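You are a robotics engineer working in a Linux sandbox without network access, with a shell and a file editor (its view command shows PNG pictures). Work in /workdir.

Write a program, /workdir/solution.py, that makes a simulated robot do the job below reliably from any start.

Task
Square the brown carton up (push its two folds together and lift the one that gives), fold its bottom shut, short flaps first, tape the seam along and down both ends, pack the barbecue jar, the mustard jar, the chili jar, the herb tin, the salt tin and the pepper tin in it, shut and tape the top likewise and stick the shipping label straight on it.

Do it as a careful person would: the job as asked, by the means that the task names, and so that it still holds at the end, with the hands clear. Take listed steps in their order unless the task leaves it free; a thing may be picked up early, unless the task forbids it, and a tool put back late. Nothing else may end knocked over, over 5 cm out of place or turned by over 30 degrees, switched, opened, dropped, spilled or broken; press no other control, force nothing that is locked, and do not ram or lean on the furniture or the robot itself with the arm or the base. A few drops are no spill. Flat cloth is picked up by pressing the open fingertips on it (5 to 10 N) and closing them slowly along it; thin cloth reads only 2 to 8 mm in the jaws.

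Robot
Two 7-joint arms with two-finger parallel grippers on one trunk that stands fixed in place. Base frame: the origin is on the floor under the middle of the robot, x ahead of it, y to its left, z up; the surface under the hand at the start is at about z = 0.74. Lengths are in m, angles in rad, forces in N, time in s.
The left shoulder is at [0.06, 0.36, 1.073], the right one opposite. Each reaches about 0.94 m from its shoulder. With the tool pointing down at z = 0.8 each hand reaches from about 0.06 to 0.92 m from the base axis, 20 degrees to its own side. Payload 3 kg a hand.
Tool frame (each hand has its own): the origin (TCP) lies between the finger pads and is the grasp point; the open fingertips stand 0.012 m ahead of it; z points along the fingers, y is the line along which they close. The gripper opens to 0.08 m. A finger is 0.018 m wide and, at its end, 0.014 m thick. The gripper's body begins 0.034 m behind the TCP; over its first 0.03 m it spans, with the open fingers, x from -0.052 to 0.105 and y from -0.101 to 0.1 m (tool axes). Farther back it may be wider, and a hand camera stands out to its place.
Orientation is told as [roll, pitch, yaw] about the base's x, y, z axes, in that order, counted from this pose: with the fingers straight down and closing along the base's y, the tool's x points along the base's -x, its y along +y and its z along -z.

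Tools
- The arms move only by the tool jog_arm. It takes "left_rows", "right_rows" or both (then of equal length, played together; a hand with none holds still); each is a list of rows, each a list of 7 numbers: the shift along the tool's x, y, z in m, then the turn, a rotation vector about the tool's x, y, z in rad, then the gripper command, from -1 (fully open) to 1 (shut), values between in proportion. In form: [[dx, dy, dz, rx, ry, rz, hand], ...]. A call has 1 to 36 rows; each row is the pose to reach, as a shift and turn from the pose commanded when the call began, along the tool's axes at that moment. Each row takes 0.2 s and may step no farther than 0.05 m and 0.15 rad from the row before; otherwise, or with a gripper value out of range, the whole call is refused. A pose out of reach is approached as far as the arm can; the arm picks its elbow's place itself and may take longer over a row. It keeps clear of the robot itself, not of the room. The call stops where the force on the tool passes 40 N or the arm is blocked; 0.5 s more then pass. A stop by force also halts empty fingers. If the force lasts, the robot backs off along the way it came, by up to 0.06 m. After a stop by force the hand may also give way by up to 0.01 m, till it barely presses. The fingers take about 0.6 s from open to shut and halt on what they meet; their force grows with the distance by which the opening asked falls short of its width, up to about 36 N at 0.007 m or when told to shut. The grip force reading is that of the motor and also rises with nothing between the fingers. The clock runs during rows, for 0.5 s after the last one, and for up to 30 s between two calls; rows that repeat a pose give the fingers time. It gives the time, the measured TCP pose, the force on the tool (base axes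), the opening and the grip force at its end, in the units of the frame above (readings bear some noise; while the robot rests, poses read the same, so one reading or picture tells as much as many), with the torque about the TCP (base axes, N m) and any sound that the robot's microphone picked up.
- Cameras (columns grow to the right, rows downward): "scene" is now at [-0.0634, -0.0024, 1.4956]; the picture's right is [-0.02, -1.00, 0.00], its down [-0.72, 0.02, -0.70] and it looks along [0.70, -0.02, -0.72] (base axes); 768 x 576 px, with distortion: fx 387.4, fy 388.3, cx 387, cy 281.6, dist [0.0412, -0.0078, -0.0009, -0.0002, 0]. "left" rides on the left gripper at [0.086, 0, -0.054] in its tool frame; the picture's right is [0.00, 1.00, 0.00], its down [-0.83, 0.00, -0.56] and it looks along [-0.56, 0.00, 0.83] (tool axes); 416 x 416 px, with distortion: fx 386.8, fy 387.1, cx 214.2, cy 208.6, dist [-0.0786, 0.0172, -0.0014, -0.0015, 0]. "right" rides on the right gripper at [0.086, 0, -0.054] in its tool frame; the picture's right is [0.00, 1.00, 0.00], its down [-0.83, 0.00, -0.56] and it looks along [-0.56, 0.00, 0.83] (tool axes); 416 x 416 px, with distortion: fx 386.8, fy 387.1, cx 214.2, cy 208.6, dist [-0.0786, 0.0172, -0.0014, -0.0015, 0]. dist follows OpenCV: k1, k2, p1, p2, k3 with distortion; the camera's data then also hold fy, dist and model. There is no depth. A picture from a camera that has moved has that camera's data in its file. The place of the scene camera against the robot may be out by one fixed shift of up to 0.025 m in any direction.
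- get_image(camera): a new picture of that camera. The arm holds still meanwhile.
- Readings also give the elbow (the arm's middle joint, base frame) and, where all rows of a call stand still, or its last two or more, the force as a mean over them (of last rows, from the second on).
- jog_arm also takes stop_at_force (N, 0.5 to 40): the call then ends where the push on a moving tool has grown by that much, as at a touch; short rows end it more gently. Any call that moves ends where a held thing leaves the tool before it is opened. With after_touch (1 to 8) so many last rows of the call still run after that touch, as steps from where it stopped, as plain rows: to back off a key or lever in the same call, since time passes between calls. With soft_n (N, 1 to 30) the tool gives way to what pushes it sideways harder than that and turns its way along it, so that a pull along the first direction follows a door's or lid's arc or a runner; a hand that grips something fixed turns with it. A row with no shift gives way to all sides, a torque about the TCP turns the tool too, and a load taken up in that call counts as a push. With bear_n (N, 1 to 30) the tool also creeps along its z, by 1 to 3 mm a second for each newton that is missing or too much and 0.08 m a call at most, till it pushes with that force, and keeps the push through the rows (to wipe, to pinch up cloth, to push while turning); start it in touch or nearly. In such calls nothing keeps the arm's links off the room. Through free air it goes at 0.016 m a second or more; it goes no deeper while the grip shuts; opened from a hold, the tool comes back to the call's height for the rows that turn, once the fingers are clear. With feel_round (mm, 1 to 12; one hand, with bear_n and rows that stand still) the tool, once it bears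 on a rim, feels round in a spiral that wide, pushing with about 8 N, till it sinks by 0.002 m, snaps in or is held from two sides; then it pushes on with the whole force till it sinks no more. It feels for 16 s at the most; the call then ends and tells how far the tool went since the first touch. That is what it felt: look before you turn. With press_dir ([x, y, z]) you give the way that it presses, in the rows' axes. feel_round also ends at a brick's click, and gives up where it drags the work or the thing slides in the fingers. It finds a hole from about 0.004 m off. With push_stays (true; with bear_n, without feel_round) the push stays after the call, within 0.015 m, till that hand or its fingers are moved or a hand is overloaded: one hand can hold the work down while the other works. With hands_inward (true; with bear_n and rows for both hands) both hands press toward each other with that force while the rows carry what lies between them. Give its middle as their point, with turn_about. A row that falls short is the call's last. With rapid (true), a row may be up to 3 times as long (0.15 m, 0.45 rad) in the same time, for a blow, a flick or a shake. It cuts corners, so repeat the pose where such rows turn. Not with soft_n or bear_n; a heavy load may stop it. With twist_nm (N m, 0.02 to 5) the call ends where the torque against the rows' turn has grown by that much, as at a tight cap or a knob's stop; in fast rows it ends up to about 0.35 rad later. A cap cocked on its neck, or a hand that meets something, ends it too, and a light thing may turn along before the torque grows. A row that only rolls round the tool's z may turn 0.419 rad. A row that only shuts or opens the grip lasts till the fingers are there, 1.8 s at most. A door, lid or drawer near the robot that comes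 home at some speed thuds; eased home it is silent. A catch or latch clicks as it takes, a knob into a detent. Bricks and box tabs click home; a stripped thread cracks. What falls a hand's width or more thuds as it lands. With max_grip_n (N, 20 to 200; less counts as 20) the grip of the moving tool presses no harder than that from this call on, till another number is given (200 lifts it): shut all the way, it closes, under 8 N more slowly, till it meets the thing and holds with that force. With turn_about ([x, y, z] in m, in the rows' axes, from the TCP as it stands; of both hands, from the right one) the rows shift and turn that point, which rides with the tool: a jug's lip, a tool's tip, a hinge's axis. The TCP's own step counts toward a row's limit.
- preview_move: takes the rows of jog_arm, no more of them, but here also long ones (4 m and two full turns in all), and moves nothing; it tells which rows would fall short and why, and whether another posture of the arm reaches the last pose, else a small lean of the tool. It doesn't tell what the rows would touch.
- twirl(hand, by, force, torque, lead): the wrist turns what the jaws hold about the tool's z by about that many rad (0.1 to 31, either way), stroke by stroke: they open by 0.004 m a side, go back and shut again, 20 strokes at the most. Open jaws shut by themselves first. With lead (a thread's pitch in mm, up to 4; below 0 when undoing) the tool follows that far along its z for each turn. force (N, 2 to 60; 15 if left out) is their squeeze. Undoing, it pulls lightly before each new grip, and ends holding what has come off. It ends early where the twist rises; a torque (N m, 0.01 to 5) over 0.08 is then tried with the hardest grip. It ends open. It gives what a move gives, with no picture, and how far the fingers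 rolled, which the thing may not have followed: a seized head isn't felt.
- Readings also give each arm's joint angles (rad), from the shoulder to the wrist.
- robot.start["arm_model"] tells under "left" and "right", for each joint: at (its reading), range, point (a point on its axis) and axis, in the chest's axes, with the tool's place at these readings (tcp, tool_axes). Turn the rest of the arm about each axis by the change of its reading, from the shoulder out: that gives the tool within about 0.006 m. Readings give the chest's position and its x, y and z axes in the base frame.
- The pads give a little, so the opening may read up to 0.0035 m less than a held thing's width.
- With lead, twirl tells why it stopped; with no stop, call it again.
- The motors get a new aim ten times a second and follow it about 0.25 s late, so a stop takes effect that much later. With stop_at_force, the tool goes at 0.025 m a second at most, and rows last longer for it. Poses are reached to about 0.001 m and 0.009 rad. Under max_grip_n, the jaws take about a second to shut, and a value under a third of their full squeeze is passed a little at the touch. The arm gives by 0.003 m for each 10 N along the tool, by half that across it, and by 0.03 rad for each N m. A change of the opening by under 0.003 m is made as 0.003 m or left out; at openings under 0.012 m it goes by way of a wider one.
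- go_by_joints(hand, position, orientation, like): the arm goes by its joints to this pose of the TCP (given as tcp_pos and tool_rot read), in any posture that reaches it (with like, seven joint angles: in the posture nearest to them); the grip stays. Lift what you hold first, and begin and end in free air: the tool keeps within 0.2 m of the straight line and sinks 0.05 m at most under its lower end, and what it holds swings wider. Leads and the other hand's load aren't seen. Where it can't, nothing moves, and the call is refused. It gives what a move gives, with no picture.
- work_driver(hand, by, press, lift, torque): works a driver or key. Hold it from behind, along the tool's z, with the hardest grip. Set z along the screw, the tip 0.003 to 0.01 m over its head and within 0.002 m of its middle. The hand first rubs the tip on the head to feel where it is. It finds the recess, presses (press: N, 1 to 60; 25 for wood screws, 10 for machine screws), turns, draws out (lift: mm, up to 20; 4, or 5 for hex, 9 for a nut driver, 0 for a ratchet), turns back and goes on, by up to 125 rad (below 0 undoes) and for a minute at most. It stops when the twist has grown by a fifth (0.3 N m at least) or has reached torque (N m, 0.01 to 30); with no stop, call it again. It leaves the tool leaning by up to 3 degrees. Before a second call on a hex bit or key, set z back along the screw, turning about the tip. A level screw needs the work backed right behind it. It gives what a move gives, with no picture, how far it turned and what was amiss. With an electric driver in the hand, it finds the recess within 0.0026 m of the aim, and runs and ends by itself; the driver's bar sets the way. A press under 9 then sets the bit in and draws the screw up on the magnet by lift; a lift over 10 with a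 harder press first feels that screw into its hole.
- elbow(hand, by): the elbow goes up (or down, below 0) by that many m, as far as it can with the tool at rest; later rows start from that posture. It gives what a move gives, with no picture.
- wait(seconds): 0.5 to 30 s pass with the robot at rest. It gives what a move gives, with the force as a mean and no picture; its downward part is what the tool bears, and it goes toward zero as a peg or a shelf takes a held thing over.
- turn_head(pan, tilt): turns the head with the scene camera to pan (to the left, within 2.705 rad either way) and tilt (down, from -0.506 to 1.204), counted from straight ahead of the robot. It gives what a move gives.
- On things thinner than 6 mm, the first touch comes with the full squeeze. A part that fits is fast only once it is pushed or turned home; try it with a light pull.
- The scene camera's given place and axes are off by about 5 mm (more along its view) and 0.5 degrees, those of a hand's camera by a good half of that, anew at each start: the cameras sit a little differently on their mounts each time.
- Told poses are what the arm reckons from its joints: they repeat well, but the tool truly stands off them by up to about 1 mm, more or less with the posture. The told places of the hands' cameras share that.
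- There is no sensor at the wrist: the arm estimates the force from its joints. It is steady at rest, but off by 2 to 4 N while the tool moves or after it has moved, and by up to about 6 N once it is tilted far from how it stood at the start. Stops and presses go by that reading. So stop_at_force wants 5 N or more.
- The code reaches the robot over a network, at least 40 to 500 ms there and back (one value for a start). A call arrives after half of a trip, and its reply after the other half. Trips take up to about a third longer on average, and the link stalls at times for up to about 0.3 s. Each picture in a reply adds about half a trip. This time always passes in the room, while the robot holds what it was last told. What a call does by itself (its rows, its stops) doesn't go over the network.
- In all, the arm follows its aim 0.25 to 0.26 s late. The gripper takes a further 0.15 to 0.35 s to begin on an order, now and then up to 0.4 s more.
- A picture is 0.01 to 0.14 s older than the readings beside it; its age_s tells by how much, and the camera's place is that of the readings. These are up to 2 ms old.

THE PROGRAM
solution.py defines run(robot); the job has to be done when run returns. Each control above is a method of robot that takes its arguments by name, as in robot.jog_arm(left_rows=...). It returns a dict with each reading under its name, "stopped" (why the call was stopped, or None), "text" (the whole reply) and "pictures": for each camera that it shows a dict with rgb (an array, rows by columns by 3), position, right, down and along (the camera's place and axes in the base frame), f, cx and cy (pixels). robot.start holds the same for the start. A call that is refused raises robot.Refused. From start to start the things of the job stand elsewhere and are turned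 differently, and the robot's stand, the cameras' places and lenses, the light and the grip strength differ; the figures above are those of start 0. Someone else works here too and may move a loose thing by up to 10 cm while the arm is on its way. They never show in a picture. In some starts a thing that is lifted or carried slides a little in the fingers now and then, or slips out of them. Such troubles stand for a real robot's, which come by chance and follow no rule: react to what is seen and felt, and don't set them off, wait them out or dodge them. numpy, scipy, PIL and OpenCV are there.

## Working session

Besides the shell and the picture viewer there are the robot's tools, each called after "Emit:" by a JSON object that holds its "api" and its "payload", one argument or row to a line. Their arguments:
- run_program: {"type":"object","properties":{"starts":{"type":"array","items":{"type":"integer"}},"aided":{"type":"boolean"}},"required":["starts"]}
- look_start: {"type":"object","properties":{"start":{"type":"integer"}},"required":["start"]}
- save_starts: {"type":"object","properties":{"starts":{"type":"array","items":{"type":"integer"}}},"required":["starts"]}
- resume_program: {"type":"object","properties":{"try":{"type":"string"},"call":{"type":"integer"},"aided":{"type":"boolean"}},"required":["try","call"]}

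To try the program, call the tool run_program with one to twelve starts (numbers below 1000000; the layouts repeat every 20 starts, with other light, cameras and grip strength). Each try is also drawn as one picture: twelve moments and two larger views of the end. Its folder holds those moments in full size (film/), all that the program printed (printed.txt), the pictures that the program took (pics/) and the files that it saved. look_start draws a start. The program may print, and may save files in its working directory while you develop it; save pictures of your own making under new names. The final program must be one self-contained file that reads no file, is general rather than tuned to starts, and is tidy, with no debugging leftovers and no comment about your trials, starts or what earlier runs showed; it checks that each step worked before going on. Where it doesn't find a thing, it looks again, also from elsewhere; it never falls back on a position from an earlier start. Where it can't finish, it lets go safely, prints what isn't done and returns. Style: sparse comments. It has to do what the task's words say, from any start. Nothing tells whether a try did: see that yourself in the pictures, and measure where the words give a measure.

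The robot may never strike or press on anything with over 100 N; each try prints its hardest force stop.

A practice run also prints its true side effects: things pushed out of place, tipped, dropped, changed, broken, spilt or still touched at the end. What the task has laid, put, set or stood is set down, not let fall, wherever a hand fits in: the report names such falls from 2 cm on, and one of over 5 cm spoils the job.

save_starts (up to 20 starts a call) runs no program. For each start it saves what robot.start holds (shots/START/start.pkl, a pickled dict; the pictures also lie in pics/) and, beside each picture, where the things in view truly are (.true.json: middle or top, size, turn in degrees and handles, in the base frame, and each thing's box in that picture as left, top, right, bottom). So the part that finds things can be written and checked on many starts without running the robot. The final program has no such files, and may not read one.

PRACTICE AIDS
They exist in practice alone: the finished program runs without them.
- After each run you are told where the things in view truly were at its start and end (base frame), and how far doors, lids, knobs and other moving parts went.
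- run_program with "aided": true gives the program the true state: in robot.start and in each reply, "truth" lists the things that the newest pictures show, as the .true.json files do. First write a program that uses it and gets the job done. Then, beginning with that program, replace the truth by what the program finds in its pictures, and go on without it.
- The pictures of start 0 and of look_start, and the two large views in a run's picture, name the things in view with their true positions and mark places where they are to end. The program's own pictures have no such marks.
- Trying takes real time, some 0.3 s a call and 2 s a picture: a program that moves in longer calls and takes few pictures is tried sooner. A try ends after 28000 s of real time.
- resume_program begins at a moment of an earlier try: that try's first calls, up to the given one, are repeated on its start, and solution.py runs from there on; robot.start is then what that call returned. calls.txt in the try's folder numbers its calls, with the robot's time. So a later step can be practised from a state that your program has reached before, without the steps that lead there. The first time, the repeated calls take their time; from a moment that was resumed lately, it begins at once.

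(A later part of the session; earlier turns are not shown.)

```bash
cd /workdir && cat src/00_base.py src/10_bot.py src/20_poses.py
```

```text
"""Erects, tapes, packs, shuts and labels a carton with two arms."""
import math
from functools import partial

import cv2
import numpy as np
from scipy.spatial.transform import Rotation, Slerp

HANDS = ("left", "right")
X, Y, Z = np.eye(3)
OUTWARD = {"left": Y, "right": -Y}
ELBOW = 0.2  # third joint of the plain posture
TOOL_DOWN = np.diag([-1.0, 1.0, -1.0])
OPEN, SHUT = 0.08, 0.0
TIP, PAD = 0.011, 0.009  # TCP to the finger's end; half a finger's width
HAND_POINTS = np.array([(x, y * s, z) for s in (1, -1) for x, y, z in (
    *((x, y, z) for x in (-0.01, 0.01) for y, z in ((0.038, 0.011), (0.052, 0.011), (0.064, -0.018))),
    *((x, y, -0.035) for x in (-0.025, 0.025) for y in (0.04, 0.07, 0.1)),
    (-0.052, 0.016, -0.045), (0.074, 0.02, -0.05), (0.108, 0.02, -0.05))])

TABLE = 0.74
CARD, FLAP, WALL = 0.0037, 0.083, 0.101
HALF_L, HALF_W = 0.12, 0.085  # the carton's inside
FOLD = HALF_L + HALF_W
UPRIGHT, UPTURNED = 0.1052, 0.1897  # height of the shut end that faces up
ITEMS = {"barbecue jar": 0.074, "mustard jar": 0.074, "chili jar": 0.074,
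         "herb tin": 0.058, "salt tin": 0.058, "pepper tin": 0.058}
STANDING, FLARED, OPENED = (0, 0, 0, 0), (-60, -60, 0, 0), (-60, -60, -67, -67)  # degrees inward: long, then short flaps
TUCKED, FOLDED, CLOSED = (-60, -60, 55, 55), (44, 44, 90, 90), (90, 90, 90, 90)
ROLLER, ROLLER_R = np.array([-0.1745, -0.034, 0.0]), 0.012  # from the grasp, which lies close to the gun's heavy head
GUN_MID, GUN_LEAN = 0.029, 15  # leaning pads span more of the handle
GUN_SAG = 0.0055  # half of what the roller sinks in a weak grip, till the handle meets the camera
LABEL_L, LABEL_W, FEEDER = 0.114, 0.076, 0.075


class Trouble(Exception):
    pass


def vec(*a):
    return np.array(a, float)


def norm(v):
    return float(np.linalg.norm(v))


def unit(v):
    return np.asarray(v, float) / norm(v)


def sin(deg):
    return math.sin(math.radians(deg))


def cos(deg):
    return math.cos(math.radians(deg))


def turn(axis, deg):
    return Rotation.from_rotvec(unit(axis) * math.radians(deg)).as_matrix()


def rotvec(R):
    return Rotation.from_matrix(R).as_rotvec()


def axes(z, x):
    z = unit(z)
    x = unit(x - (x @ z) * z)
    return np.column_stack([x, np.cross(z, x), z])


def down(yaw=0.0):
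    return turn(Z, yaw) @ TOOL_DOWN


def blend(keys, steps):
    """Tuples between the keys, no farther apart than steps; the first key is left out."""
    out = []
    for a, b in zip(keys, keys[1:]):
        a, b = np.array(a, float), np.array(b, float)
        n = max(1, math.ceil(np.max(np.abs(b - a) / steps) - 1e-6))
        out += [a + (b - a) * k / n for k in range(1, n + 1)]
    return out


class Place:
    """A frame over the table: d ahead along the heading (degrees), side to its left, z from the height top."""

    def __init__(self, x, y, heading=0.0, top=0.0, flaps=None):
        self.x, self.y, self.heading, self.top, self.flaps = float(x), float(y), float(heading), top, flaps
        self.xy = vec(x, y)
        self.d, self.side = vec(cos(heading), sin(heading), 0), vec(-sin(heading), cos(heading), 0)

    def at(self, s=0.0, l=0.0, z=0.0):
        return vec(self.x, self.y, TABLE + self.top + z) + s * self.d + l * self.side

    def world(self, points):
        return self.at() + points @ np.array([self.d, self.side, Z])

    def local(self, p):
        q = np.asarray(p, float)[..., :2] - (self.x, self.y)
        return q @ self.d[:2], q @ self.side[:2]

    def key(self):
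        return self.x, self.y, self.heading

    def gap(self, other):
        return math.hypot(self.x - other.x, self.y - other.y)


class Arm:
    """Kinematics of one arm, in the base frame."""

    def __init__(self, start, hand):
        m = start["arm_model"][hand]
        chest, C = np.array(start["chest position"]), np.array(start["chest axes"]).T
        self.at, self.range = np.array(m["at"]), np.array(m["range"])
        self.point = np.array(m["point"]) @ C.T + chest
        self.axis = np.array([unit(C @ a) for a in m["axis"]])
        self.tcp = C @ m["tcp"] + chest
        self.tool = Rotation.from_matrix(C @ np.array(m["tool_axes"]).T).as_matrix()
        self.cross = [np.cross(np.eye(3), a) for a in self.axis]

    def chain(self, q):
        R, t, points, lines = np.eye(3), np.zeros(3), [], []
        for p, a, K, d in zip(self.point, self.axis, self.cross, q - self.at):
            points.append(R @ p + t)
            lines.append(R @ a)
            S = np.eye(3) + math.sin(d) * K + (1 - math.cos(d)) * K @ K
            R, t = R @ S, R @ (p - S @ p) + t
        return R @ self.tcp + t, R @ self.tool, np.array(points), np.array(lines)

    def solve(self, p, R, q, rounds=40):
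        """Joints for a pose, near q; the third one, which sets the elbow's place, stays as it is."""
        q = np.array(q, float)
        lo, hi = self.range.T + [[0.03], [-0.03]]
        lo[3] = 0.5  # a stretched elbow is singular
        for _ in range(rounds):
            pc, Rc, points, lines = self.chain(q)
            e = np.r_[p - pc, 0.3 * rotvec(R @ Rc.T)]
            if norm(e) < 3e-4:
                break
            J = np.vstack([np.cross(lines, pc - points).T, 0.3 * lines.T])
            W = np.clip(np.minimum(q - lo, hi - q) / 0.4, 0.02, 1) * (np.arange(7) != 2)
            dq = W * (J.T @ np.linalg.solve((J * W) @ J.T + 1e-4 * np.eye(6), e))
            q = np.clip(q + dq * min(1, 0.3 / max(np.abs(dq).max(), 1e-9)), lo, hi)
        return q, norm(e)

    def margin(self, q):
        return np.min(np.minimum(q - self.range[:, 0], self.range[:, 1] - q))

    def unwind(self, q, elbow=ELBOW):
        """Postures of the same tool pose, from q on until the third joint is at elbow."""
        p, R = self.chain(q)[:2]
        way = [q]
        for third in np.linspace(q[2], elbow, math.ceil(abs(q[2] - elbow) / 0.1) + 1)[1:]:
            q, error = self.solve(p, R, q + vec(-1, 0, 1, 0, 0, 0, 0) * (third - q[2]), 15)
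            if error > 0.002 or self.margin(q) < min(0.15, self.margin(way[0]) - 0.02):
                break
            way.append(q)
        return way

    def posture(self, p, R, elbow=ELBOW):
        def cost(q, e):
            return 100 * e + 0.3 * abs(q[4]) + 3 * max(0, 0.4 - self.margin(q))
        seeds = ((0, 0), (0, -2.2), (0, 1.6), (1.2, 0.6), (1.2, -1.8), (-1.2, 0.6), (-1.2, -1.8), (2.3, -1), (2.3, 1))
        return min((self.solve(p, R, [0.1, 0.2, elbow, 2.1, q5, 1.1, q7]) for q5, q7 in seeds), key=lambda r: cost(*r))[0]


class Bot:
    """Moves the hands through base-frame poses (position, axes, opening); a missing part stays as it is."""

    def __init__(self, robot):
        self.robot, self.last = robot, robot.start
        self.arm = {h: Arm(robot.start, h) for h in HANDS}
        self.p, self.R, self.w = {}, {}, {h: self.width(h) for h in HANDS}
        self.sounds = ""
        self.sync(*HANDS)

    def call(self, name, **kw):
        reply = getattr(self.robot, name)(**kw)
        if "left_tcp_pos" in reply:
            self.last = reply
        self.sounds += "".join(line for line in reply["text"].splitlines() if "heard" in line)
        return reply

    def heard(self, sound):
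        found, self.sounds = sound in self.sounds, ""
        return found

    def pos(self, h):
        return np.array(self.last[h + "_tcp_pos"], float)

    def rot(self, h):
        return Rotation.from_euler("xyz", self.last[h + "_tool_rot"]).as_matrix() @ TOOL_DOWN

    def joints(self, h):
        return np.array(self.last[h + "_joint angles"], float)

    def force(self, h):
        return np.array(self.last[h + "_contact_force"], float)

    def width(self, h):
        return self.last[h + "_grip_width"]

    def sync(self, *hands):
        for h in hands:
            self.p[h], self.R[h] = self.pos(h), self.rot(h)

    def wait(self, seconds):
        self.call("wait", seconds=seconds)

    def play(self, paths, may_stop=False, **kw):
        """Runs one pose a row; tells whether the move was stopped."""
        n = max(map(len, paths.values()))
        paths = {h: list(path) + [path[-1]] * (n - len(path)) for h, path in paths.items()}
        for i in range(0, n, 36):
            rows = {h + "_rows": [[*(self.R[h].T @ (p - self.p[h])).tolist(), *rotvec(self.R[h].T @ R).tolist(),
                                   float(np.clip(1 - 2 * w / OPEN, -1, 1))] for p, R, w in path[i:i + 36]]
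                    for h, path in paths.items()}
            reply = self.call("jog_arm", **rows, **kw)
            for h, path in paths.items():
                self.p[h], self.R[h], self.w[h] = path[i:i + 36][-1]
            if reply["stopped"] or "out of reach" in reply["text"]:
                self.sync(*paths)
                if not may_stop:
                    raise Trouble("a move fell short (%s)" % (reply["stopped"] or "out of reach"))
                return True
        return False

    def line(self, h, way, step, angle):
        p0, R0, w0 = self.p[h], self.R[h], self.w[h]
        rows = []
        for pose in way if isinstance(way, list) else [way]:
            pose = pose if isinstance(pose, tuple) else (pose,)
            p, R, w = (new if new is not None else old for new, old in zip(pose + (None, None), (p0, R0, w0)))
            rv = rotvec(R0.T @ R)
            n = max(1, math.ceil(norm(p - p0) / step), math.ceil(norm(rv) / angle))
            rows += [(p0 + (p - p0) * k / n, R0 @ Rotation.from_rotvec(rv * k / n).as_matrix(), w) for k in range(1, n + 1)]
            p0, R0, w0 = p, R, w
        return rows

    def go(self, left=None, right=None, step=0.04, angle=0.13, **kw):
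        """Straight lines to a pose or through a list of poses."""
        ways = {h: way for h, way in zip(HANDS, (left, right)) if way is not None}
        return self.play({h: self.line(h, way, step, angle) for h, way in ways.items()}, **kw)

    def shift(self, left=None, right=None, **kw):
        return self.go(*(None if by is None else self.p[h] + by for h, by in zip(HANDS, (left, right))), **kw)

    def grip(self, left=None, right=None, **kw):
        return self.go(*(None if w is None else [(None, None, w)] * 2 for w in (left, right)), **kw)

    def rise(self, z, hands=HANDS):
        low = {h: np.r_[self.p[h][:2], z] for h in hands if self.p[h][2] < z - 0.005}
        if low:
            self.go(**low)

    def swing(self, h, p, R, w):
        """Rows on a straight line, turning the way the joints would."""
        arm = self.arm[h]
        q0, q1 = arm.unwind(self.joints(h))[-1], arm.posture(p, R)
        f = np.linspace(0, 1, 9)
        Rs = [self.R[h]] + [arm.chain(q0 + (q1 - q0) * s)[1] for s in f[1:-1]] + [R]
        stride = norm(p - self.p[h]) / 8 / 0.045
        cost = np.r_[0, np.cumsum([max(stride, norm(rotvec(a.T @ b)) / 0.14, 1e-3) for a, b in zip(Rs, Rs[1:])])]
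        t = np.minimum(np.linspace(0, cost[-1], math.ceil(cost[-1]) + 1)[1:], cost[-1])
        turns = Slerp(cost, Rotation.from_matrix(Rs))(t).as_matrix()
        return [(self.p[h] + (p - self.p[h]) * s, Rk, w) for s, Rk in zip(np.interp(t, cost, f), turns)]

    def travel(self, left=None, right=None):
        """Through free air to poses that may be turned a long way; the hands keep apart while they turn."""
        goals = {h: (*goal, self.w[h])[:3] for h, goal in zip(HANDS, (left, right)) if goal is not None}

        def spread(p):
            lack = max(0.0, 0.3 - (p["left"][1] - p["right"][1]))
            return {h: p[h] + OUTWARD[h] * lack / len(goals) for h in goals} if lack > 0.01 else None

        start, end = spread(self.p), spread({**self.p, **{h: goal[0] for h, goal in goals.items()}})
        if start:
            self.go(**start)
        self.play({h: self.swing(h, end[h] if end else p, R, w) for h, (p, R, w) in goals.items()})
        for h in goals:
            self.settle(h)
        self.sync(*goals)
        self.go(**goals)

    def by_joints(self, h, p, R, q):
        self.call("go_by_joints", hand=h, position=p.tolist(), like=q.tolist(),
                  orientation=Rotation.from_matrix(R @ TOOL_DOWN).as_euler("xyz").tolist())
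        self.sync(h)

    def settle(self, h, elbow=ELBOW, slack=4):
        """Brings an elbow that has drifted back, in short steps so that the tool stays put."""
        way, p, R = self.arm[h].unwind(self.joints(h), elbow), self.p[h], self.R[h]
        if len(way) > slack:
            for k in np.linspace(0, len(way) - 1, math.ceil((len(way) - 1) / 6) + 1)[1:]:
                self.by_joints(h, p, R, way[round(k)])

    def elbows_up(self):
        for h in HANDS:
            _, shoulder, _, elbow, wrist = self.arm[h].chain(self.joints(h))[2][:5]
            line = unit(wrist - shoulder)
            if unit(np.cross(line, elbow - shoulder)) @ unit(np.cross(line, Z)) < cos(25):
                self.call("elbow", hand=h, by=0.3)

    def repose(self, h, p, R, elbow=ELBOW):
        self.by_joints(h, p, R, self.arm[h].posture(p, R, elbow))

    def bear(self, h, force, stays=False):
        """Presses straight down from a touch."""
        self.play({h: [(self.p[h], self.R[h], self.w[h])] * 4}, bear_n=force,
                  press_dir=(self.R[h].T @ -Z).tolist(), push_stays=stays)
        self.sync(h)


def raised(pose, by):
    return (pose[0] + Z * by, *pose[1:])


def moved(pose, by):
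    return (pose[0] + by, *pose[1:])


def fingers(tips, inward, lean, w=SHUT):
    """Fingers down, the camera outward, the hand leaning outward; tips is the middle of their ends."""
    R = axes(inward * sin(lean) - Z * cos(lean), -inward)
    return tips - R[:, 2] * TIP, R, w


def on_flap(hinge, inward, deg, r, lean, inside=False):
    """Shut fingers r from the hinge of a flap that is folded deg inward."""
    along, outer = Z * cos(deg) + inward * sin(deg), Z * sin(deg) - inward * cos(deg)
    R = fingers(hinge, inward, lean)[1]
    corner = PAD * abs(R[:, 0] @ outer)
    if inside:
        tips = hinge + r * along - outer * corner
    elif deg >= -lean:
        tips = hinge + r * along + outer * (CARD + corner)
    else:  # the flap's edge rides on the fingers' side
        tips = hinge + FLAP * along + outer * CARD + R[:, 0] * PAD + R[:, 2] * (FLAP - r)
    return fingers(tips, inward, lean)


def hinges(box, kind):
    """Hinge and inward direction of the left hand's flap and of the right hand's."""
    if kind == "long":
        return [(box.at(0, s * HALF_W, -CARD), -s * box.side) for s in (1, -1)]
    return [(box.at(s * HALF_L, 0, -0.0072), -s * box.d) for s in (1, -1)]


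def flap_arc(hinge, keys, inside=False):
    return [on_flap(*hinge, *k, inside) for k in [keys[0]] + blend(keys, (6, 0.01, 6))]


def holding(box, deg):
    """The left hand, rolled to lay a finger on the near short flap and the end of its body on the far one.

    The finger follows the flap's arc by closing, so that it doesn't shove the box."""
    s, z = 0.072 * sin(deg) - HALF_L - CARD / 2, 0.072 * cos(deg) - 0.0045
    span = 0.07 - s
    roll = math.degrees(math.asin(0.048 / span))
    half = span * cos(roll) - 0.099
    R = fingers(box.at(), -box.side, 10)[1] @ turn(X, roll)
    return box.at(s, 0.049, z) - R @ (PAD, -half, TIP), R, 2 * half


def squaring(flat, deg, press=0.0, firm=1.0):
    """Both hands while the flat carton's walls stand at deg: the left one backs the fold that stays down."""
    u = -flat.side
    wall, out = u * cos(deg) + Z * sin(deg), u * sin(deg) - Z * cos(deg)
    squeeze = firm * np.interp(deg, [2, 6, 12, 25, 40, 80], [0.015, 0.015, 0.008, 0.004, 0.002, 0.0])
    fold = flat.at(0, FOLD - np.interp(deg, [2, 70], [0, 0.11]), CARD)

    lean = np.interp(deg, [42, 72], [0, 27])
    p, R, _ = fingers(fold + Z * (0.017 * sin(lean)), u, lean)
    p = p + R[:, 0] * PAD
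    overlap = max((p + R @ corner - fold) @ out + CARD for corner in (vec(-PAD, 0, TIP), vec(-0.052, 0, -0.045)))
    left = p + u * (squeeze - (overlap / sin(deg) if deg > 50 else CARD * sin(deg))), R, 0.05

    lean = np.interp(deg, [20, 95], [8.6, 49])
    off = CARD * max(sin(lean), sin(deg - lean)) + 0.007 * max(0, sin(deg - lean - 90))
    p, R, _ = fingers(fold + u * (2 * HALF_L - squeeze) + wall * (2 * HALF_W - press), -u, -lean)
    return left, (p + R[:, 0] * (PAD + off) + R[:, 2] * np.interp(deg, [2, 20], [0.0045, 0.006]), R, 0.05)


def pinching(middle, across, half, roll, tilt, w):
    """Level hands with their fingertips on opposite walls, wrists raised; across points from left to right."""
    poses = []
    for z in (across, -across):
        R = turn(across, roll) @ axes(z, Z) @ turn(Y, -tilt * cos(roll))
        poses.append((middle - z * (half + PAD * abs(sin(tilt * cos(roll)))) - R[:, 2] * TIP, R, w))
    return poses


def gun_pose(box, s, z, rise):
    """The gun with its roller at (s, z) over the seam and its handle rise degrees above the way back."""
    R = axes(box.side, Z * sin(rise) - box.d * cos(rise))
    return box.at(s, -GUN_SAG, z) - R @ ROLLER, R @ turn(Y, -GUN_LEAN), SHUT


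def on_gun(gun, z, lean=GUN_LEAN):
    return gun.at(z=z), down(gun.heading) @ turn(Y, -lean)


def slot(name):
    """Jars stand in a row on the left, tins on the right; the middle ones come last."""
    k = list(ITEMS).index(name)
    return (-0.077, 0.077, 0.0)[k % 3], (0.044, -0.030)[k // 3]


def packing_lean(name):
    """Over the left row the hand leans so that its camera clears the flap."""
    return -20 if slot(name)[1] > 0 else 0


def packing(box, name, depth):
    """The hand sets an item down; at the ends it rolls inward to clear the wall, and the item rights itself."""
    s, l = slot(name)
    roll = np.sign(s) * (12 if "jar" in name else 15)
    up = Z * cos(roll) - box.d * sin(roll)
    foot = box.at(s, l, (0.0072 if s else CARD) - box.top) + Z * 0.025 * abs(sin(roll))
    return foot + up * (ITEMS[name] - depth), axes(-up, box.side) @ turn(Y, -packing_lean(name))


def label_pose(p, heading, pitch, w):
    ahead = vec(cos(heading), sin(heading), 0)
    return p, axes(ahead * cos(pitch) - Z * sin(pitch), np.cross(Z, ahead)), w
```

```bash
cd /workdir && sed -n 1,360p src/40_job.py
```

```text
class Job:
    """Every step looks first and can be taken up again after a trouble."""

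    GRASP_DEPTH = 0.005
    HOVER = TABLE + 0.22

    def __init__(self, robot):
        self.bot = Bot(robot)
        self.eyes = Eyes(self.bot)
        self.shoulder = self.bot.arm["left"].point[1, :2]
        self.items, self.packed = {}, []
        self.table = self.leaflet = self.flat = self.site = self.box = self.gun = self.gun_home = self.label = None
        self.held, self.has_label = None, False

    def steps(self):
        return [("find the things", self.find_things),
                ("clear the work place", self.clear_site),
                ("square the carton up", self.square),
                ("stand the carton on its head", self.stand_up),
                ("turn the carton to the work place", self.line_up),
                ("fold the bottom shut", self.shut),
                ("tape the bottom", self.tape),
                ("put the tape gun back", self.tidy_gun),
                ("turn the carton upright", self.flip),
                ("open the top flaps", self.open_top),
                *(("pack the " + name, partial(self.pack, name)) for name in ITEMS),
                ("fold the top shut", self.shut),
                ("tape the top", self.tape),
                ("put the tape gun back again", self.tidy_gun),
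                ("stick the label on", self.stick_label),
                ("take the hands away", self.park)]

    def tried(self, name, action):
        try:
            action()
            return True
        except (Trouble, self.bot.robot.Refused) as trouble:
            print("%s: %s" % (name, trouble))
            return False

    def attempt(self, name, step):
        for _ in range(4):
            if self.tried(name, step):
                return True
            if not any(self.tried("let go", self.let_go) for _ in range(3)):
                break
        return False

    def let_go(self):
        """Puts down what the hands hold and lifts them clear."""
        bot = self.bot
        bot.sync(*HANDS)
        if self.held and bot.width("left") > 0.04:
            p, R = self.held
            bot.rise(p[2] + 0.18, ["left"])
            bot.travel((p + Z * 0.18, R))
            self.set_down(p, R)
        self.held = None
        armed = self.gun_home and bot.w["right"] == SHUT and bot.width("right") > 0.014
        hands = ["left"] if armed else HANDS
        bot.go(**{h: [(None, None, min(bot.width(h) + 0.02, OPEN))] * 2 for h in (["left"] if self.has_label else hands)})
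        bot.shift(**{h: (Z - bot.R[h][:, 2]) * 0.03 for h in hands}, step=0.02, may_stop=True)
        bot.rise(TABLE + 0.3, hands)
        if armed:
            self.return_gun()

    # Finding things

    def park(self, hands=HANDS):
        self.bot.rise(1.06, hands)
        self.bot.travel(**{h: (vec(0.3, 0, 1.13) + OUTWARD[h] * 0.5, down()) for h in hands})

    def seek(self, what, guess, stand, cameras, see, close=0.04):
        """Looks from a stand over the thing till it is where it was expected; else from higher up, then with the head."""
        for _ in range(4):
            stand(guess)
            found = see(self.eyes.look(*cameras), guess)
            if found and found.gap(guess) < close:
                return found
            if not found:
                self.bot.shift(**{h: Z * 0.12 for h in cameras}, may_stop=True)
                found = see(self.eyes.look(*cameras), guess)
            if not found:
                self.park(cameras)
                found = see(self.eyes.look("scene"), guess)
            guess = found or guess
        raise Trouble("can't find " + what)

    def survey(self, what, see):
        """With the head, turned another way each time that it sees nothing."""
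        for pan, tilt in ((0, 0.85), (0.3, 0.95), (-0.3, 0.95)):
            self.bot.call("turn_head", pan=pan, tilt=tilt)
            found = see(self.eyes.look("scene"))
            if found:
                return found
        raise Trouble("can't find " + what)

    def find_things(self):
        eyes = self.eyes
        self.park()
        self.flat = self.survey("the carton", lambda views: eyes.flat(views, Place(0.52, 0)))
        self.find_flat()
        self.park()
        views = [eyes.gauged_scene(self.flat)]

        def find(what, see):
            return see(views) or self.survey(what, see)

        table = self.table = find("the table", lambda v: eyes.table(v, Place(self.flat.x - 0.2, self.flat.y - 0.05)))
        self.gun = find("the tape gun", lambda v: eyes.gun(v, Place(*table.at(0.25, -0.3)[:2]), 0.3))
        self.leaflet = find("the leaflet", lambda v: eyes.leaflet(v, Place(*table.at(0.5)[:2])))
        self.label = find("the label", lambda v: eyes.label(v, Place(*self.gun.at(0.03, -0.19)[:2]), reach=0.2))
        self.items = {name: find("the " + name, lambda v: eyes.item(v, name, self.item_spots())).xy for name in ITEMS}

        x = float(np.clip(min(max(table.x + 0.16, 0.52), self.leaflet.x - 0.225), 0.46, 0.57))
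        y = float(np.clip(self.flat.y, np.interp(x, [0.46, 0.51, 0.54, 0.57], [-0.02, -0.06, -0.06, -0.03]), 0.02))
        self.site = Place(x, y, np.interp(x, [0.46, 0.5, 0.57], [37.5, 35, 23 - 50 * y]))  # where both arms reach every side

    def find_flat(self):
        def stand(flat):
            self.bot.rise(1.0)
            self.bot.travel(*((vec(flat.x - 0.15, flat.y + s * 0.14, 1.07), down(), OPEN) for s in (1, -1)))

        self.flat = self.seek("the flat carton", self.flat, stand, HANDS, self.eyes.flat, 0.06)

    def stand_over(self, box, lateral=0.165, up=0.216):
        if box.heading > 60:
            box, up = Place(box.x, box.y, 0, box.top), up + 0.06
        self.bot.rise(box.at(z=up - 0.1)[2])
        self.bot.travel(*((box.at(0, s * lateral, up), axes(-Z, s * box.side), OPEN) for s in (1, -1)))

    def stand_beside(self, box, hand="right"):
        out = box.side * OUTWARD[hand][1]
        self.bot.rise(box.at(z=0.1)[2], [hand])
        self.bot.travel(**{hand: (box.at(z=0.2) + out * 0.27, axes(-Z * cos(12) - out * sin(12), out), OPEN)})

    def find_tube(self):
        self.box = self.seek("the squared carton", self.box, partial(self.stand_over, lateral=0.2, up=0.36), HANDS, self.eyes.tube)

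    def find_box(self, flaps=None, hand=None):
        box = Place(*self.box.key(), self.box.top, self.box.flaps if flaps is None else flaps)
        stand, cameras = (partial(self.stand_beside, hand=hand), [hand]) if hand else (self.stand_over, HANDS)
        self.box = self.seek("the carton", box, stand, cameras, self.eyes.box)

    def find_gun(self):
        def stand(gun):
            self.bot.rise(self.HOVER, ["right"])
            self.bot.travel(right=(gun.at(-0.02, 0, 0.25), down(gun.heading), 0.06))

        self.gun = self.seek("the tape gun", self.gun, stand, ["right"], self.eyes.gun)

    def find_label(self):
        def stand(label):
            self.bot.rise(self.HOVER, ["right"])
            self.bot.travel(right=(label.at(-0.04, 0, FEEDER + 0.18), down(label.heading), 0.06))

        self.label = self.seek("the label", self.label, stand, ["right"], self.eyes.label)

    def item_spots(self):
        spots = self.table.world(lattice(np.arange(0, TABLE_DEPTH, 0.005), np.arange(-0.3, TABLE_HALF, 0.005), [0]))[:, :2]
        return spots[self.gun.local(spots)[1] > 0.1]

    def find_item(self, name, leans):
        """Also notes where its neighbours are."""
        spots = self.item_spots()

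        def see(views, _):
            for other in set(self.items) - {name, *self.packed}:
                found = self.eyes.item(views, other, spots[np.linalg.norm(spots - self.items[other], axis=1) < 0.13])
                if found and views[0].on_hand:
                    self.items[other] = found.xy
            return self.eyes.item(views, name, spots)

        self.items[name] = self.seek("the " + name, Place(*self.items[name]), lambda place: self.hover(name, place.xy, leans),
                                     ["left"], see).xy

    # Jars and tins

    def drag_path(self):
        """The flat carton goes clear of the gun first, then straight and level with the work place."""
        y = max(self.flat.y, self.gun.at(0.071, 0.03)[1] + 0.054 + FOLD + 0.07)
        keys = [self.flat.key(), (self.flat.x, y, self.flat.heading), (self.site.x, y, 0)]
        return [self.flat] + [Place(*k) for k in blend(keys, (0.012, 0.012, 3))]

    def in_the_way(self, p, spare=0.0):
        """Whether an item at p (or at each of them) would be hit by the carton or by a hand that works on it."""
        s, l = self.site.local(p)
        hit = (np.hypot(s, l) < 0.275 + spare) | ((abs(s) < 0.08 + spare) & (abs(l) < 0.35 + spare))
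        if self.box is None:
            for flat in self.drag_path():
                s, l = flat.local(p)
                hit |= np.hypot(np.maximum(abs(s) - 0.134, 0), np.maximum(abs(l) - FOLD, 0)) < 0.042 + spare
            hit |= (abs(s) < 0.14 + spare) & (abs(l) < FOLD + 0.10 + spare)
            hit |= (abs(s) < 0.06 + spare) & (abs(l) < FOLD + 0.175 + spare)
        return hit

    def others(self, name):
        return np.array([p for n, p in self.items.items() if n != name and n not in self.packed]).reshape(-1, 2)

    def free_spot(self, name):
        spots = self.table.world(lattice(np.arange(0.06, TABLE_DEPTH - 0.1, 0.01), np.arange(0, TABLE_HALF - 0.06, 0.01), [0]))[:, :2]
        reach = np.linalg.norm(spots - self.shoulder, axis=1)
        s, l = self.leaflet.local(spots)
        spots = spots[(reach > 0.35) & (reach < 0.74) & ((s < -0.07) | (l > 0.29)) & ~self.in_the_way(spots, 0.012)]
        room = np.linalg.norm(spots[:, None] - self.others(name), axis=2).min(axis=1, initial=1.0)
        if not (room > 0.08).any():
            raise Trouble("no room to set the %s aside" % name)
        cost = np.linalg.norm(spots - self.items[name], axis=1) + 5 * np.maximum(0.1 - room, 0) + (room <= 0.08)
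        return spots[np.argmin(cost)]

    def grasp_point(self, name, p):
        return np.r_[p, TABLE + ITEMS[name] - self.GRASP_DEPTH]

    def grasp(self, name, p, leans, like=-50):
        """How much room the hand lacks at an item at p, and the yaw and lean at which it lacks least."""
        rest = [(q, TABLE + ITEMS[n]) for n, q in self.items.items() if n != name and n not in self.packed]
        bearing = math.degrees(math.atan2(*(p - self.shoulder)[::-1]))

        def lack(yaw, lean):
            R = down(yaw) @ turn(Y, -lean)
            points = self.grasp_point(name, p) + HAND_POINTS @ R.T
            gaps = [np.hypot(np.maximum(np.linalg.norm(points[:, :2] - q, axis=1) - 0.026, 0),
                             np.maximum(points[:, 2] - top, 0)).min() for q, top in rest]
            s, l = self.leaflet.local(points)
            gaps.append(np.maximum(0.577 * (points[:, 2] - TABLE) - s, abs(l) - 0.21).min() - 0.012)
            if self.box is not None:
                s, l = self.box.local(points)
                gaps.append(np.maximum(abs(s) - 0.2, abs(l) - 0.165).min())
            reach = norm(p - 0.21 * R[:2, 2] - self.shoulder)
            return max(0.008 - min(gaps), 0) + max(0.325 - reach, reach - 0.78, 0)

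        options = [(lack(yaw, lean), yaw, lean) for yaw in bearing + np.arange(-170, 81, 10) for lean in leans]
        return min(options, key=lambda o: 2e4 * o[0] + abs(o[1] - like) + 5 * abs(o[2]))

    def hover(self, name, p, leans):
        _, yaw, lean = self.grasp(name, p, leans)
        self.bot.rise(self.HOVER, ["left"])
        self.bot.travel((np.r_[p, self.HOVER], down(yaw) @ turn(Y, -lean), 0.076))
        return yaw, lean

    def pick(self, name, leans):
        bot = self.bot
        yaw, lean = self.hover(name, self.items[name], leans)
        p = self.grasp_point(name, self.items[name])
        bot.go(p + Z * 0.04)
        if not self.eyes.item(self.eyes.look("left"), name, lattice(about(p[0], 0.008, 0.002), about(p[1], 0.008, 0.002))):
            raise Trouble("the %s has moved" % name)
        bot.go(p, stop_at_force=10)
        bot.grip(SHUT)
        if not 0.043 < bot.width("left") < 0.056:
            raise Trouble("missed the " + name)
        self.held = p, bot.R["left"]
        return yaw, lean

    def set_down(self, p, R):
        """Lowers what the left hand holds till it stands, and lets go."""
        bot = self.bot
        bot.go((p + Z * 0.018, R), step=0.03)
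        bot.go(p - Z * 0.003, step=0.003, stop_at_force=6, may_stop=True)
        bot.grip(max(bot.width("left"), 0.049) + 0.009)
        self.held = None
        bot.go([bot.p["left"] + Z * 0.02 - R[:, 1] * R[2, 1] * 0.02, np.r_[p[:2] - R[:2, 2] * 0.03, self.HOVER]])

    def set_aside(self, name):
        leans = range(-25, 26, 5)
        self.find_item(name, leans)
        spot = self.free_spot(name)
        yaw, lean = self.pick(name, leans)
        start = self.bot.p["left"]
        R = down(self.grasp(name, spot, [lean], yaw)[1]) @ turn(Y, -lean)
        way = start[:2] + np.linspace(0, 1, 30)[:, None] * (spot - start[:2])
        crowded = np.linalg.norm(way[:, None] - self.others(name), axis=2).min(initial=1.0) < 0.1
        lift = Z * (0.09 if crowded else 0.025)
        end = np.r_[spot, start[2]]
        self.bot.go([start + lift] * 2 + [(end + lift, R)] * 2, step=0.03)
        self.items[name] = spot
        self.set_down(end, R)

    def awkward(self, name):
        return self.grasp(name, self.items[name], [packing_lean(name)])[0] > 0.004

    def clear_site(self):
        for name in sorted(self.items, key=lambda n: -self.items[n][1]):
            if self.in_the_way(self.items[name]) or self.awkward(name):
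                self.set_aside(name)

    def is_packed(self, name):
        """Whether the left hand's camera sees it standing in the carton."""
        inside = self.box.world(lattice(about(0, 0.099, 0.003), about(0, 0.063, 0.003), [0]))[:, :2]
        return self.eyes.item(self.eyes.look("left"), name, inside, 0.006) is not None

    def pack(self, name):
        bot, leans = self.bot, [packing_lean(name)]
        self.stand_beside(self.box)
        self.find_item(name, leans)
        if self.awkward(name):
            self.set_aside(name)
            self.find_item(name, leans)
        self.pick(name, leans)
        self.find_box(hand="right")
        p, R = packing(self.box, name, self.GRASP_DEPTH)
        high = TABLE + 0.17 + ITEMS[name]
        bot.rise(high, ["left"])
        bot.travel((np.r_[p[:2], high], R))
        self.set_down(p, R)
        if not self.is_packed(name):
            raise Trouble("it doesn't stand in the carton")
        self.packed.append(name)

    # The carton

    def drag(self):
        bot, path = self.bot, self.drag_path()
        if path[0].gap(path[-1]) < 0.01 and abs(path[0].heading) < 4:
            return
        left, right = ([(flat.at(0, s * 0.11, z + 0.009), axes(-Z, s * flat.side), 0.03) for flat in path]
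                       for s, z in ((1, 0.0107), (-1, 0.0137)))
        bot.travel(raised(left[0], 0.16), raised(right[0], 0.16))
        bot.go(raised(left[0], 0.012), raised(right[0], 0.012))
        bot.go([left[0]] * 2 + left, [right[0]] * 2 + right, step=0.006)
        self.flat = path[-1]
        self.find_flat()
        if self.flat.gap(path[-1]) > 0.025 or abs(self.flat.heading) > 8:
            raise Trouble("the carton didn't come along")

    def square(self):
        bot, self.box = self.bot, None
        self.find_flat()
        self.drag()
        flat = self.flat

        def sweep(degrees, press):
            bot.play({"right": [squaring(flat, deg, press)[1] for deg in degrees]})

        left, right = squaring(flat, 2, firm=0.7)
        outside = moved(left, flat.side * 0.022), moved(right, -flat.side * 0.022)
        bot.travel(*(raised(pose, 0.16) for pose in outside))
        bot.go(*(raised(pose, 0.02) for pose in outside))
        bot.go(*outside, step=0.01)
        bot.go(left, right, step=0.003)
        squeeze = (bot.force("left") - bot.force("right")) @ flat.side / 2
        if squeeze < 12:
            raise Trouble("the hands didn't meet the carton's folds")
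        firm = min(0.7 + (32 - squeeze) / 40, 1.2)
        rising = [squaring(flat, deg, firm=firm) for deg in np.r_[2, 2, 2, 3.5:14:1.5, 16:107:3]]
        bot.play(dict(zip(HANDS, zip(*rising))))
        bot.go(right=squaring(flat, 107, 0.005)[1], step=0.002)
        p = bot.p["left"]
        bot.go([p + flat.side * 0.03 + Z * 0.02, p + flat.side * 0.07 + Z * 0.1,
                (p + flat.side * 0.22 + Z * 0.24, down(-45))])
        sweep(np.r_[110:134:3], 0.005)
        bot.wait(28)  # the creases need time to take the bend
        sweep(np.r_[131:99:-3], 0.001)
        sweep(np.r_[98:87:-3], -0.004)
        p = bot.p["right"]
        bot.go(right=[p - flat.side * 0.05 + Z * 0.03, p - flat.side * 0.08 + Z * 0.1], step=0.015)
        self.box = Place(*flat.at(0, FOLD - 0.11 - HALF_L)[:2], flat.heading)
        self.find_tube()
```

```bash
cd /workdir && sed -n 360,690p src/40_job.py; cat src/90_run.py
```

```text
        self.find_tube()

    def move_box(self, start, end, headings, half, rolls=(0, 0), height=None, w=0.07):
        """Pinches the carton at start and leaves it with the pinch at end; it is rolled at that height or, with none, slid."""
        bot, tilt = self.bot, 12
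        wide, tight = half + 0.022, half - 0.007

        def key(k, gap, up=0.0, z=None):
            p = (start, end)[k]
            return (*p[:2], p[2] + up if z is None else TABLE + z, headings[k], gap, rolls[k])

        def carry(step, *keys):
            rows = [pinching(k[:3], -Place(0, 0, k[3]).side, k[4], k[5], tilt, w) for k in blend(keys, (step, step, step, 3, 0.004, 6))]
            bot.play(dict(zip(HANDS, zip(*rows))))

        beside = pinching(start, -Place(0, 0, headings[0]).side, wide, rolls[0], tilt, w)
        bot.travel(*(raised(pose, 0.2) for pose in beside))
        bot.elbows_up()
        bot.go(*beside)
        carry(0.02, key(0, wide), key(0, tight))
        if height:
            carry(0.012, key(0, tight), key(0, tight, 0.02), key(0, tight, z=height), key(1, tight, z=height))
            bot.elbows_up()
            carry(0.012, key(1, tight, z=height), key(1, tight, 0.012))
            carry(0.003, key(1, tight, 0.012), key(1, tight, -0.002))
        else:
            carry(0.008, key(0, tight), key(1, tight))
        carry(0.02, key(1, tight, -0.002), key(1, wide))
        bot.shift(Z * 0.2, Z * 0.2)

    def stand_up(self):
        site, height = self.site, 0.135
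        if not self.box.top:
            self.find_tube()
            tube, ahead = self.box, height - HALF_W - CARD
            self.move_box(tube.at(z=height), vec(site.x + ahead, site.y, TABLE + FLAP + CARD / 2 + WALL / 2),
                          (tube.heading, 0), HALF_L + CARD, (55, -35), 0.21, 0.05)
            self.box = Place(site.x, site.y, 90, UPTURNED, STANDING)
        self.find_box()

    def line_up(self):
        """By the two short flaps."""
        bot, site = self.bot, self.site

        def hold(box, w, up=0.0):
            return [(box.at(s * (HALF_L + CARD / 2), 0, 0.061 + up), axes(-Z, s * box.side), w) for s in (1, -1)]

        self.find_box()
        path = [Place(*k, UPTURNED, STANDING) for k in blend([self.box.key(), site.key()], (0.015, 0.015, 5))]
        bot.travel(*hold(self.box, 0.04, 0.08))
        bot.go(*hold(self.box, 0.04), step=0.02)
        bot.grip(SHUT, SHUT)
        bot.play(dict(zip(HANDS, zip(*(hold(box, SHUT) for box in path)))))
        bot.grip(0.03, 0.03)
        self.box = path[-1]
        self.find_box()
        if self.box.gap(site) > 0.02 or abs(self.box.heading - site.heading) > 6:
            raise Trouble("the carton didn't come along")

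    def flip(self):
        site, height = self.site, 0.104
        if self.box.top == UPTURNED:
            self.find_box()
            box = self.box
            self.move_box(box.at(z=height - box.top), site.at(z=UPTURNED - height), (box.heading, site.heading),
                          HALF_W + CARD, (180, 0), 0.2)
            self.box = Place(*site.key(), UPRIGHT, STANDING)
        self.find_box()

    def reseat(self):
        """Slides a carton that has been pushed away back to the work place."""
        box, site = self.box, self.site
        if box.gap(site) > 0.018 or abs(box.heading - site.heading) > 5:
            self.move_box(box.at(z=-0.025), site.at(z=box.top - 0.025), (box.heading, site.heading), HALF_W + CARD)
            self.box = Place(*site.key(), box.top, box.flaps)
            self.find_box()

    # Flaps

    def flare(self, kind):
        bot = self.bot
        keys = [(12, 0.068, 12), (-60, 0.068, 0), (-108 if kind == "long" else -118, 0.06, 0)]
        arcs = [flap_arc(hinge, keys, inside=True) for hinge in hinges(self.box, kind)]
        bot.travel(*(raised(arc[0], 0.05) for arc in arcs))
        bot.go(*(arc[:1] + arc + arc[-1:] * 8 for arc in arcs), step=0.02)
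        bot.go(*(raised(arc[-1], 0.12)[0] + n * 0.025 for arc, (_, n) in zip(arcs, hinges(self.box, kind))))

    def fold_short(self):
        bot, pair, end = self.bot, hinges(self.box, "short"), (104, 0.052, 15)
        arcs = [flap_arc(hinge, [(min(rest, 0) - 3, 0.066, 0), (10, 0.066, 5), (55, 0.062, 10), end])
                for hinge, rest in zip(pair, self.box.flaps[2:])]
        n = min(map(len, arcs))
        arcs = [[arc[k] for k in np.linspace(0, len(arc) - 1, n).round().astype(int)] for arc in arcs]
        outside = [moved(arc[0], -inward * 0.014) for arc, (_, inward) in zip(arcs, pair)]
        bot.travel(*(raised(pose, 0.05) for pose in outside))
        bot.go(*outside, step=0.02)
        bot.go(*arcs, step=0.02)
        bot.wait(10)
        bot.go(*(flap_arc(hinge, [end, (42, 0.062, 10)]) for hinge in pair))

    def fold_long(self):
        """The left hand keeps the short flaps down until the right long flap lies on them."""
        bot, box = self.bot, self.box
        pair = hinges(box, "long")
        end = (90, 0.056, 42)
        arcs = [flap_arc(hinge, [(rest - 2, 0.064, 20), (0, 0.064, 30), (40, 0.056, 42), end])
                for hinge, rest in zip(pair, box.flaps[:2])]
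        outside = [moved(arc[0], -inward * 0.025) for arc, (_, inward) in zip(arcs, pair)]
        holder = [holding(box, deg) for deg in np.linspace(50, 93, 12)]
        bot.travel(raised(holder[0], 0.06), raised(outside[1], 0.07))
        bot.go(raised(holder[0], 0.015), outside[1], step=0.025)
        bot.go(holder, step=0.008)
        bot.go(right=arcs[1], step=0.015)
        bot.go([moved(holder[-1], Z * 0.075 + box.side * 0.015), raised(outside[0], 0.08), outside[0]])
        bot.go(arcs[0], step=0.015)
        bot.wait(25)
        bot.go(*(flap_arc(hinge, [end, (20, 0.058, 42)]) for hinge in pair))

    def expect(self, state, what):
        self.find_box(state)
        if np.any(abs(self.box.flaps - state) > (18, 18, 28, 28)):
            raise Trouble("the flaps aren't " + what)

    def shut(self):
        self.find_box()
        if min(self.box.flaps[:2]) < 26:
            if max(self.box.flaps[:2]) > -42:
                self.flare("long")
                self.expect((*FLARED[:2], *self.box.flaps[2:]), "out of the way")
            if min(self.box.flaps[2:]) < 36:
                self.fold_short()
                self.expect(TUCKED, "tucked in")
            self.fold_long()
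            self.expect(FOLDED, "folded")

    def open_top(self):
        self.find_box()
        if max(self.box.flaps[:2]) > -42:
            self.flare("long")
            self.expect((*FLARED[:2], *self.box.flaps[2:]), "open")
        self.flare("short")
        self.expect(OPENED, "open")

    # Tape

    def grip_gun(self, height, lean):
        bot = self.bot
        bot.go(right=(*on_gun(self.gun, 0.074, lean), 0.06))
        bot.go(right=self.gun.at(z=height), stop_at_force=15)
        bot.grip(right=SHUT)
        if not 0.014 < bot.width("right") < 0.028:
            raise Trouble("missed the tape gun")
        self.gun_home = self.gun_home or self.gun

    def slide_gun(self, to):
        """Moves the gun over the table by the top of its handle, where the hand passes over the label feeder."""
        bot, height = self.bot, FEEDER - 0.03
        self.grip_gun(height, 0)
        bot.go(right=on_gun(to, height, 0), step=0.008, angle=0.06)
        bot.grip(right=0.06)
        self.gun = to

    def feeder_overlap(self, gun):
        s, l = gun.local(self.label.world(lattice(about(0.026, 0.06, 0.01), about(0, 0.06, 0.01), [0])))
        return max(0.0, 0.11 + l[abs(s) < 0.045].max(initial=-1.0))

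    def take_gun(self):
        self.find_label()
        self.find_gun()
        aside = self.feeder_overlap(self.gun)
        if aside:
            self.slide_gun(Place(*self.gun.at(0, aside)[:2], self.gun.heading))
            self.find_gun()
        self.grip_gun(GUN_MID, GUN_LEAN)
        self.bot.go(right=self.gun.at(z=self.box.top + 0.13), step=0.03)

    def lift_gun(self):
        """Off whichever face of the carton the roller is at."""
        bot, box = self.bot, self.box
        R = bot.R["right"] @ turn(Y, GUN_LEAN)
        roller = bot.p["right"] + R @ ROLLER
        (s, l), z = box.local(roller), roller[2] - box.at()[2]
        if abs(l) < HALF_W and z < 0.06:
            rise = max(math.degrees(math.asin(min(R[2, 0], 1))), 52)
            s, z = (s, z + 0.015) if z > 0 else (0.15 if s > 0 else -0.16, z)
            bot.go(right=[gun_pose(box, s, z, rise), moved(gun_pose(box, s, 0.06, rise), -box.side * 0.05)], step=0.025)
        bot.rise(box.at(z=0.1)[2], ["right"])

    def return_gun(self):
        bot, home = self.bot, self.gun_home
        self.lift_gun()
        gun = self.gun = Place(*home.at(0, self.feeder_overlap(home))[:2], home.heading)
        bot.travel(right=on_gun(gun, self.box.top + 0.1))
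        bot.go(right=gun.at(z=GUN_MID + 0.018))
        bot.go(right=gun.at(z=GUN_MID - 0.002), step=0.003, stop_at_force=8, may_stop=True)
        bot.grip(right=0.06)
        bot.go(right=gun.at(z=0.074))
        if gun.gap(home) > 0.015:
            self.slide_gun(home)

    def tidy_gun(self):
        def astray():
            self.find_gun()
            return self.gun.gap(self.gun_home) > 0.025 or abs(self.gun.heading - self.gun_home.heading) > 12

        if self.gun_home and astray():
            self.take_gun()
            self.return_gun()
            if astray():
                raise Trouble("it isn't in its place")
        self.gun_home = None

    def press_seam(self):
        """Two fingers bring both long flaps down, closing with their arc so that they don't shove the box."""
        bot, box = self.bot, self.box
        rest = min(*box.flaps[:2], 80)
        r = float(np.clip((HALF_W + CARD * cos(rest) - 0.038) / sin(rest), 0.055, 0.072))
        arc = [(box.at(-0.07, 0, TIP + r * cos(deg) + CARD * (sin(deg) - 1)), axes(-Z, -box.d),
                2 * (HALF_W - r * sin(deg) + CARD * cos(deg))) for deg in np.linspace(rest, 93, 16)]
        bot.travel(raised(arc[0], 0.06))
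        bot.go(raised(arc[0], 0.012), step=0.02)
        bot.go(arc[0], step=0.005)
        bot.play({"left": [(p, R, w) for (p, R, _), (_, _, w) in zip(arc, arc[1:] + arc[-1:])]})
        bot.bear("left", 16, stays=True)

    def hold_box(self):
        """Beside the seam, out of the gun's way."""
        bot, box = self.bot, self.box
        pose = fingers(box.at(0, 0.06, 0.005), -box.side, 35, 0.075)
        bot.go([bot.p["left"] + Z * 0.03, moved(pose, Z * 0.06 + box.side * 0.05), raised(pose, 0.008)])
        bot.go(pose, step=0.004)
        bot.bear("left", 20, stays=True)

    def is_taped(self):
        """Along the seam and down both ends."""
        self.find_box()
        bot, box = self.bot, self.box
        if min(box.flaps) < 68:
            return False
        bot.travel(*((box.at(s * 0.2, 0, 0.13), axes(-Z, s * box.d)) for s in (1, -1)))
        parts = lattice(about(0.055, 0.055, 0.005), both(0.008), [0]), lattice([HALF_L + CARD], both(0.008), about(-0.026, 0.016, 0.004))
        return all(self.eyes.taped(view, box, part * (s, 1, 1)) > 0.85 for view, s in zip(self.eyes.look(*HANDS), (1, -1)) for part in parts)

    def tape(self):
        bot = self.bot
        if self.is_taped():
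            return
        self.reseat()
        self.stand_beside(self.box)
        self.press_seam()
        self.find_box(CLOSED, "right")
        self.take_gun()
        strip = TapeRun(bot, self.box)
        strip.start()
        self.hold_box()
        strip.along()
        strip.finish()
        self.lift_gun()
        bot.shift(left=Z * 0.1 + self.box.side * 0.05)
        self.return_gun()
        if not self.is_taped():
            raise Trouble("the tape doesn't cover the seam and both ends")

    # Label

    def take_label(self):
        bot = self.bot
        self.find_label()
        label = self.label
        edge = label_pose(label.at(0.007 - LABEL_L / 2, 0, FEEDER + 0.011), label.heading, 42, 0.04)
        bot.travel(right=moved(edge, Z * 0.08 - label.d * 0.04))
        bot.go(right=[moved(edge, -label.d * 0.04)] * 2 + [edge], step=0.015)
        bot.go(right=[(None, None, w) for w in (0.03, 0.02, 0.01, SHUT, SHUT)])
        bot.go(right=[edge[0] + Z * z - label.d * back for z, back in ((0.02, 0.005), (0.06, 0.01), (0.2, 0.02))], step=0.01)
        view = self.eyes.view("right")
        if np.mean(view.read("dark", label.world(lattice(about(0.02, 0.03, 0.005), both(0.02), [FEEDER]))) < 0.3) > 0.6:
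            raise Trouble("it stayed on the feeder")
        self.has_label = True

    def lay_label(self):
        """Its far end first; the left hand pins that while the right one slides off the near end."""
        bot = self.bot
        self.find_box(hand="left")
        box = self.box
        far = box.at(LABEL_L / 2 + 0.008, -0.04)

        def laying(up, pitch, r=0.112):
            return label_pose(far + r * (Z * sin(up) - box.d * cos(up)) - Z * 0.001, box.heading, pitch, SHUT)

        pin = fingers(far - box.d * 0.02 + Z * 0.003, -box.d, 15)
        bot.repose("right", *raised(laying(66, 56), 0.08)[:2], -0.3)
        bot.travel(moved(pin, Z * 0.1 + box.d * 0.08 + box.side * 0.05))
        bot.go(right=raised(laying(66, 56), 0.02))
        bot.go(right=[laying(66, 56), laying(45, 56), laying(25, 56, 0.109)], step=0.008)
        bot.go(raised(pin, 0.015))
        bot.go(pin, step=0.005)
        bot.bear("left", 10, stays=True)
        bot.grip(right=0.012)
        self.has_label = False
        bot.shift(right=-box.d * 0.025, step=0.003)
        bot.shift(right=Z * 0.1 - box.d * 0.03 - box.side * 0.1)
        bot.travel(right=(vec(0.35, -0.45, 1.1), down()))
        bot.go(raised(pin, 0.015))

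    def label_on_box(self):
        self.find_box()
        box = self.box
        label = self.eyes.label(self.eyes.look(*HANDS), Place(*box.at(0, -0.04)[:2], box.heading), UPRIGHT, 0.06)
        return label if label and np.all(np.abs(box.local(label.xy)) < (HALF_L, HALF_W)) else None

    def press_label(self, label):
        dabs = []
        for s in about(0, 0.045, 0.015)[::-1]:
            pose = fingers(label.at(s, 0, UPRIGHT), -label.d, 0, 0.025)
            dabs += [raised(pose, z) for z in (0.008, -0.003, -0.003, 0.008)]
        self.bot.travel(raised(dabs[0], 0.08), (vec(0.35, -0.45, 1.1), down()))
        self.bot.go(raised(dabs[0], 0.01))
        self.bot.go(dabs, step=0.004)

    def stick_label(self):
        if not self.has_label and not self.label_on_box():
            self.take_label()
        if self.has_label:
            self.lay_label()
        self.press_label(Place(*self.box.at(0, -0.04)[:2], self.box.heading))
        label = self.label_on_box()
        if not label or abs(label.heading - self.box.heading) > 6:
            raise Trouble("it doesn't lie straight on the carton")


def run(robot):
    job = Job(robot)
    steps = job.steps()
    for k, (name, step) in enumerate(steps):
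        if not job.attempt(name, step):
            print("Not done: " + ", ".join(name for name, _ in steps[k:]))
            return
```

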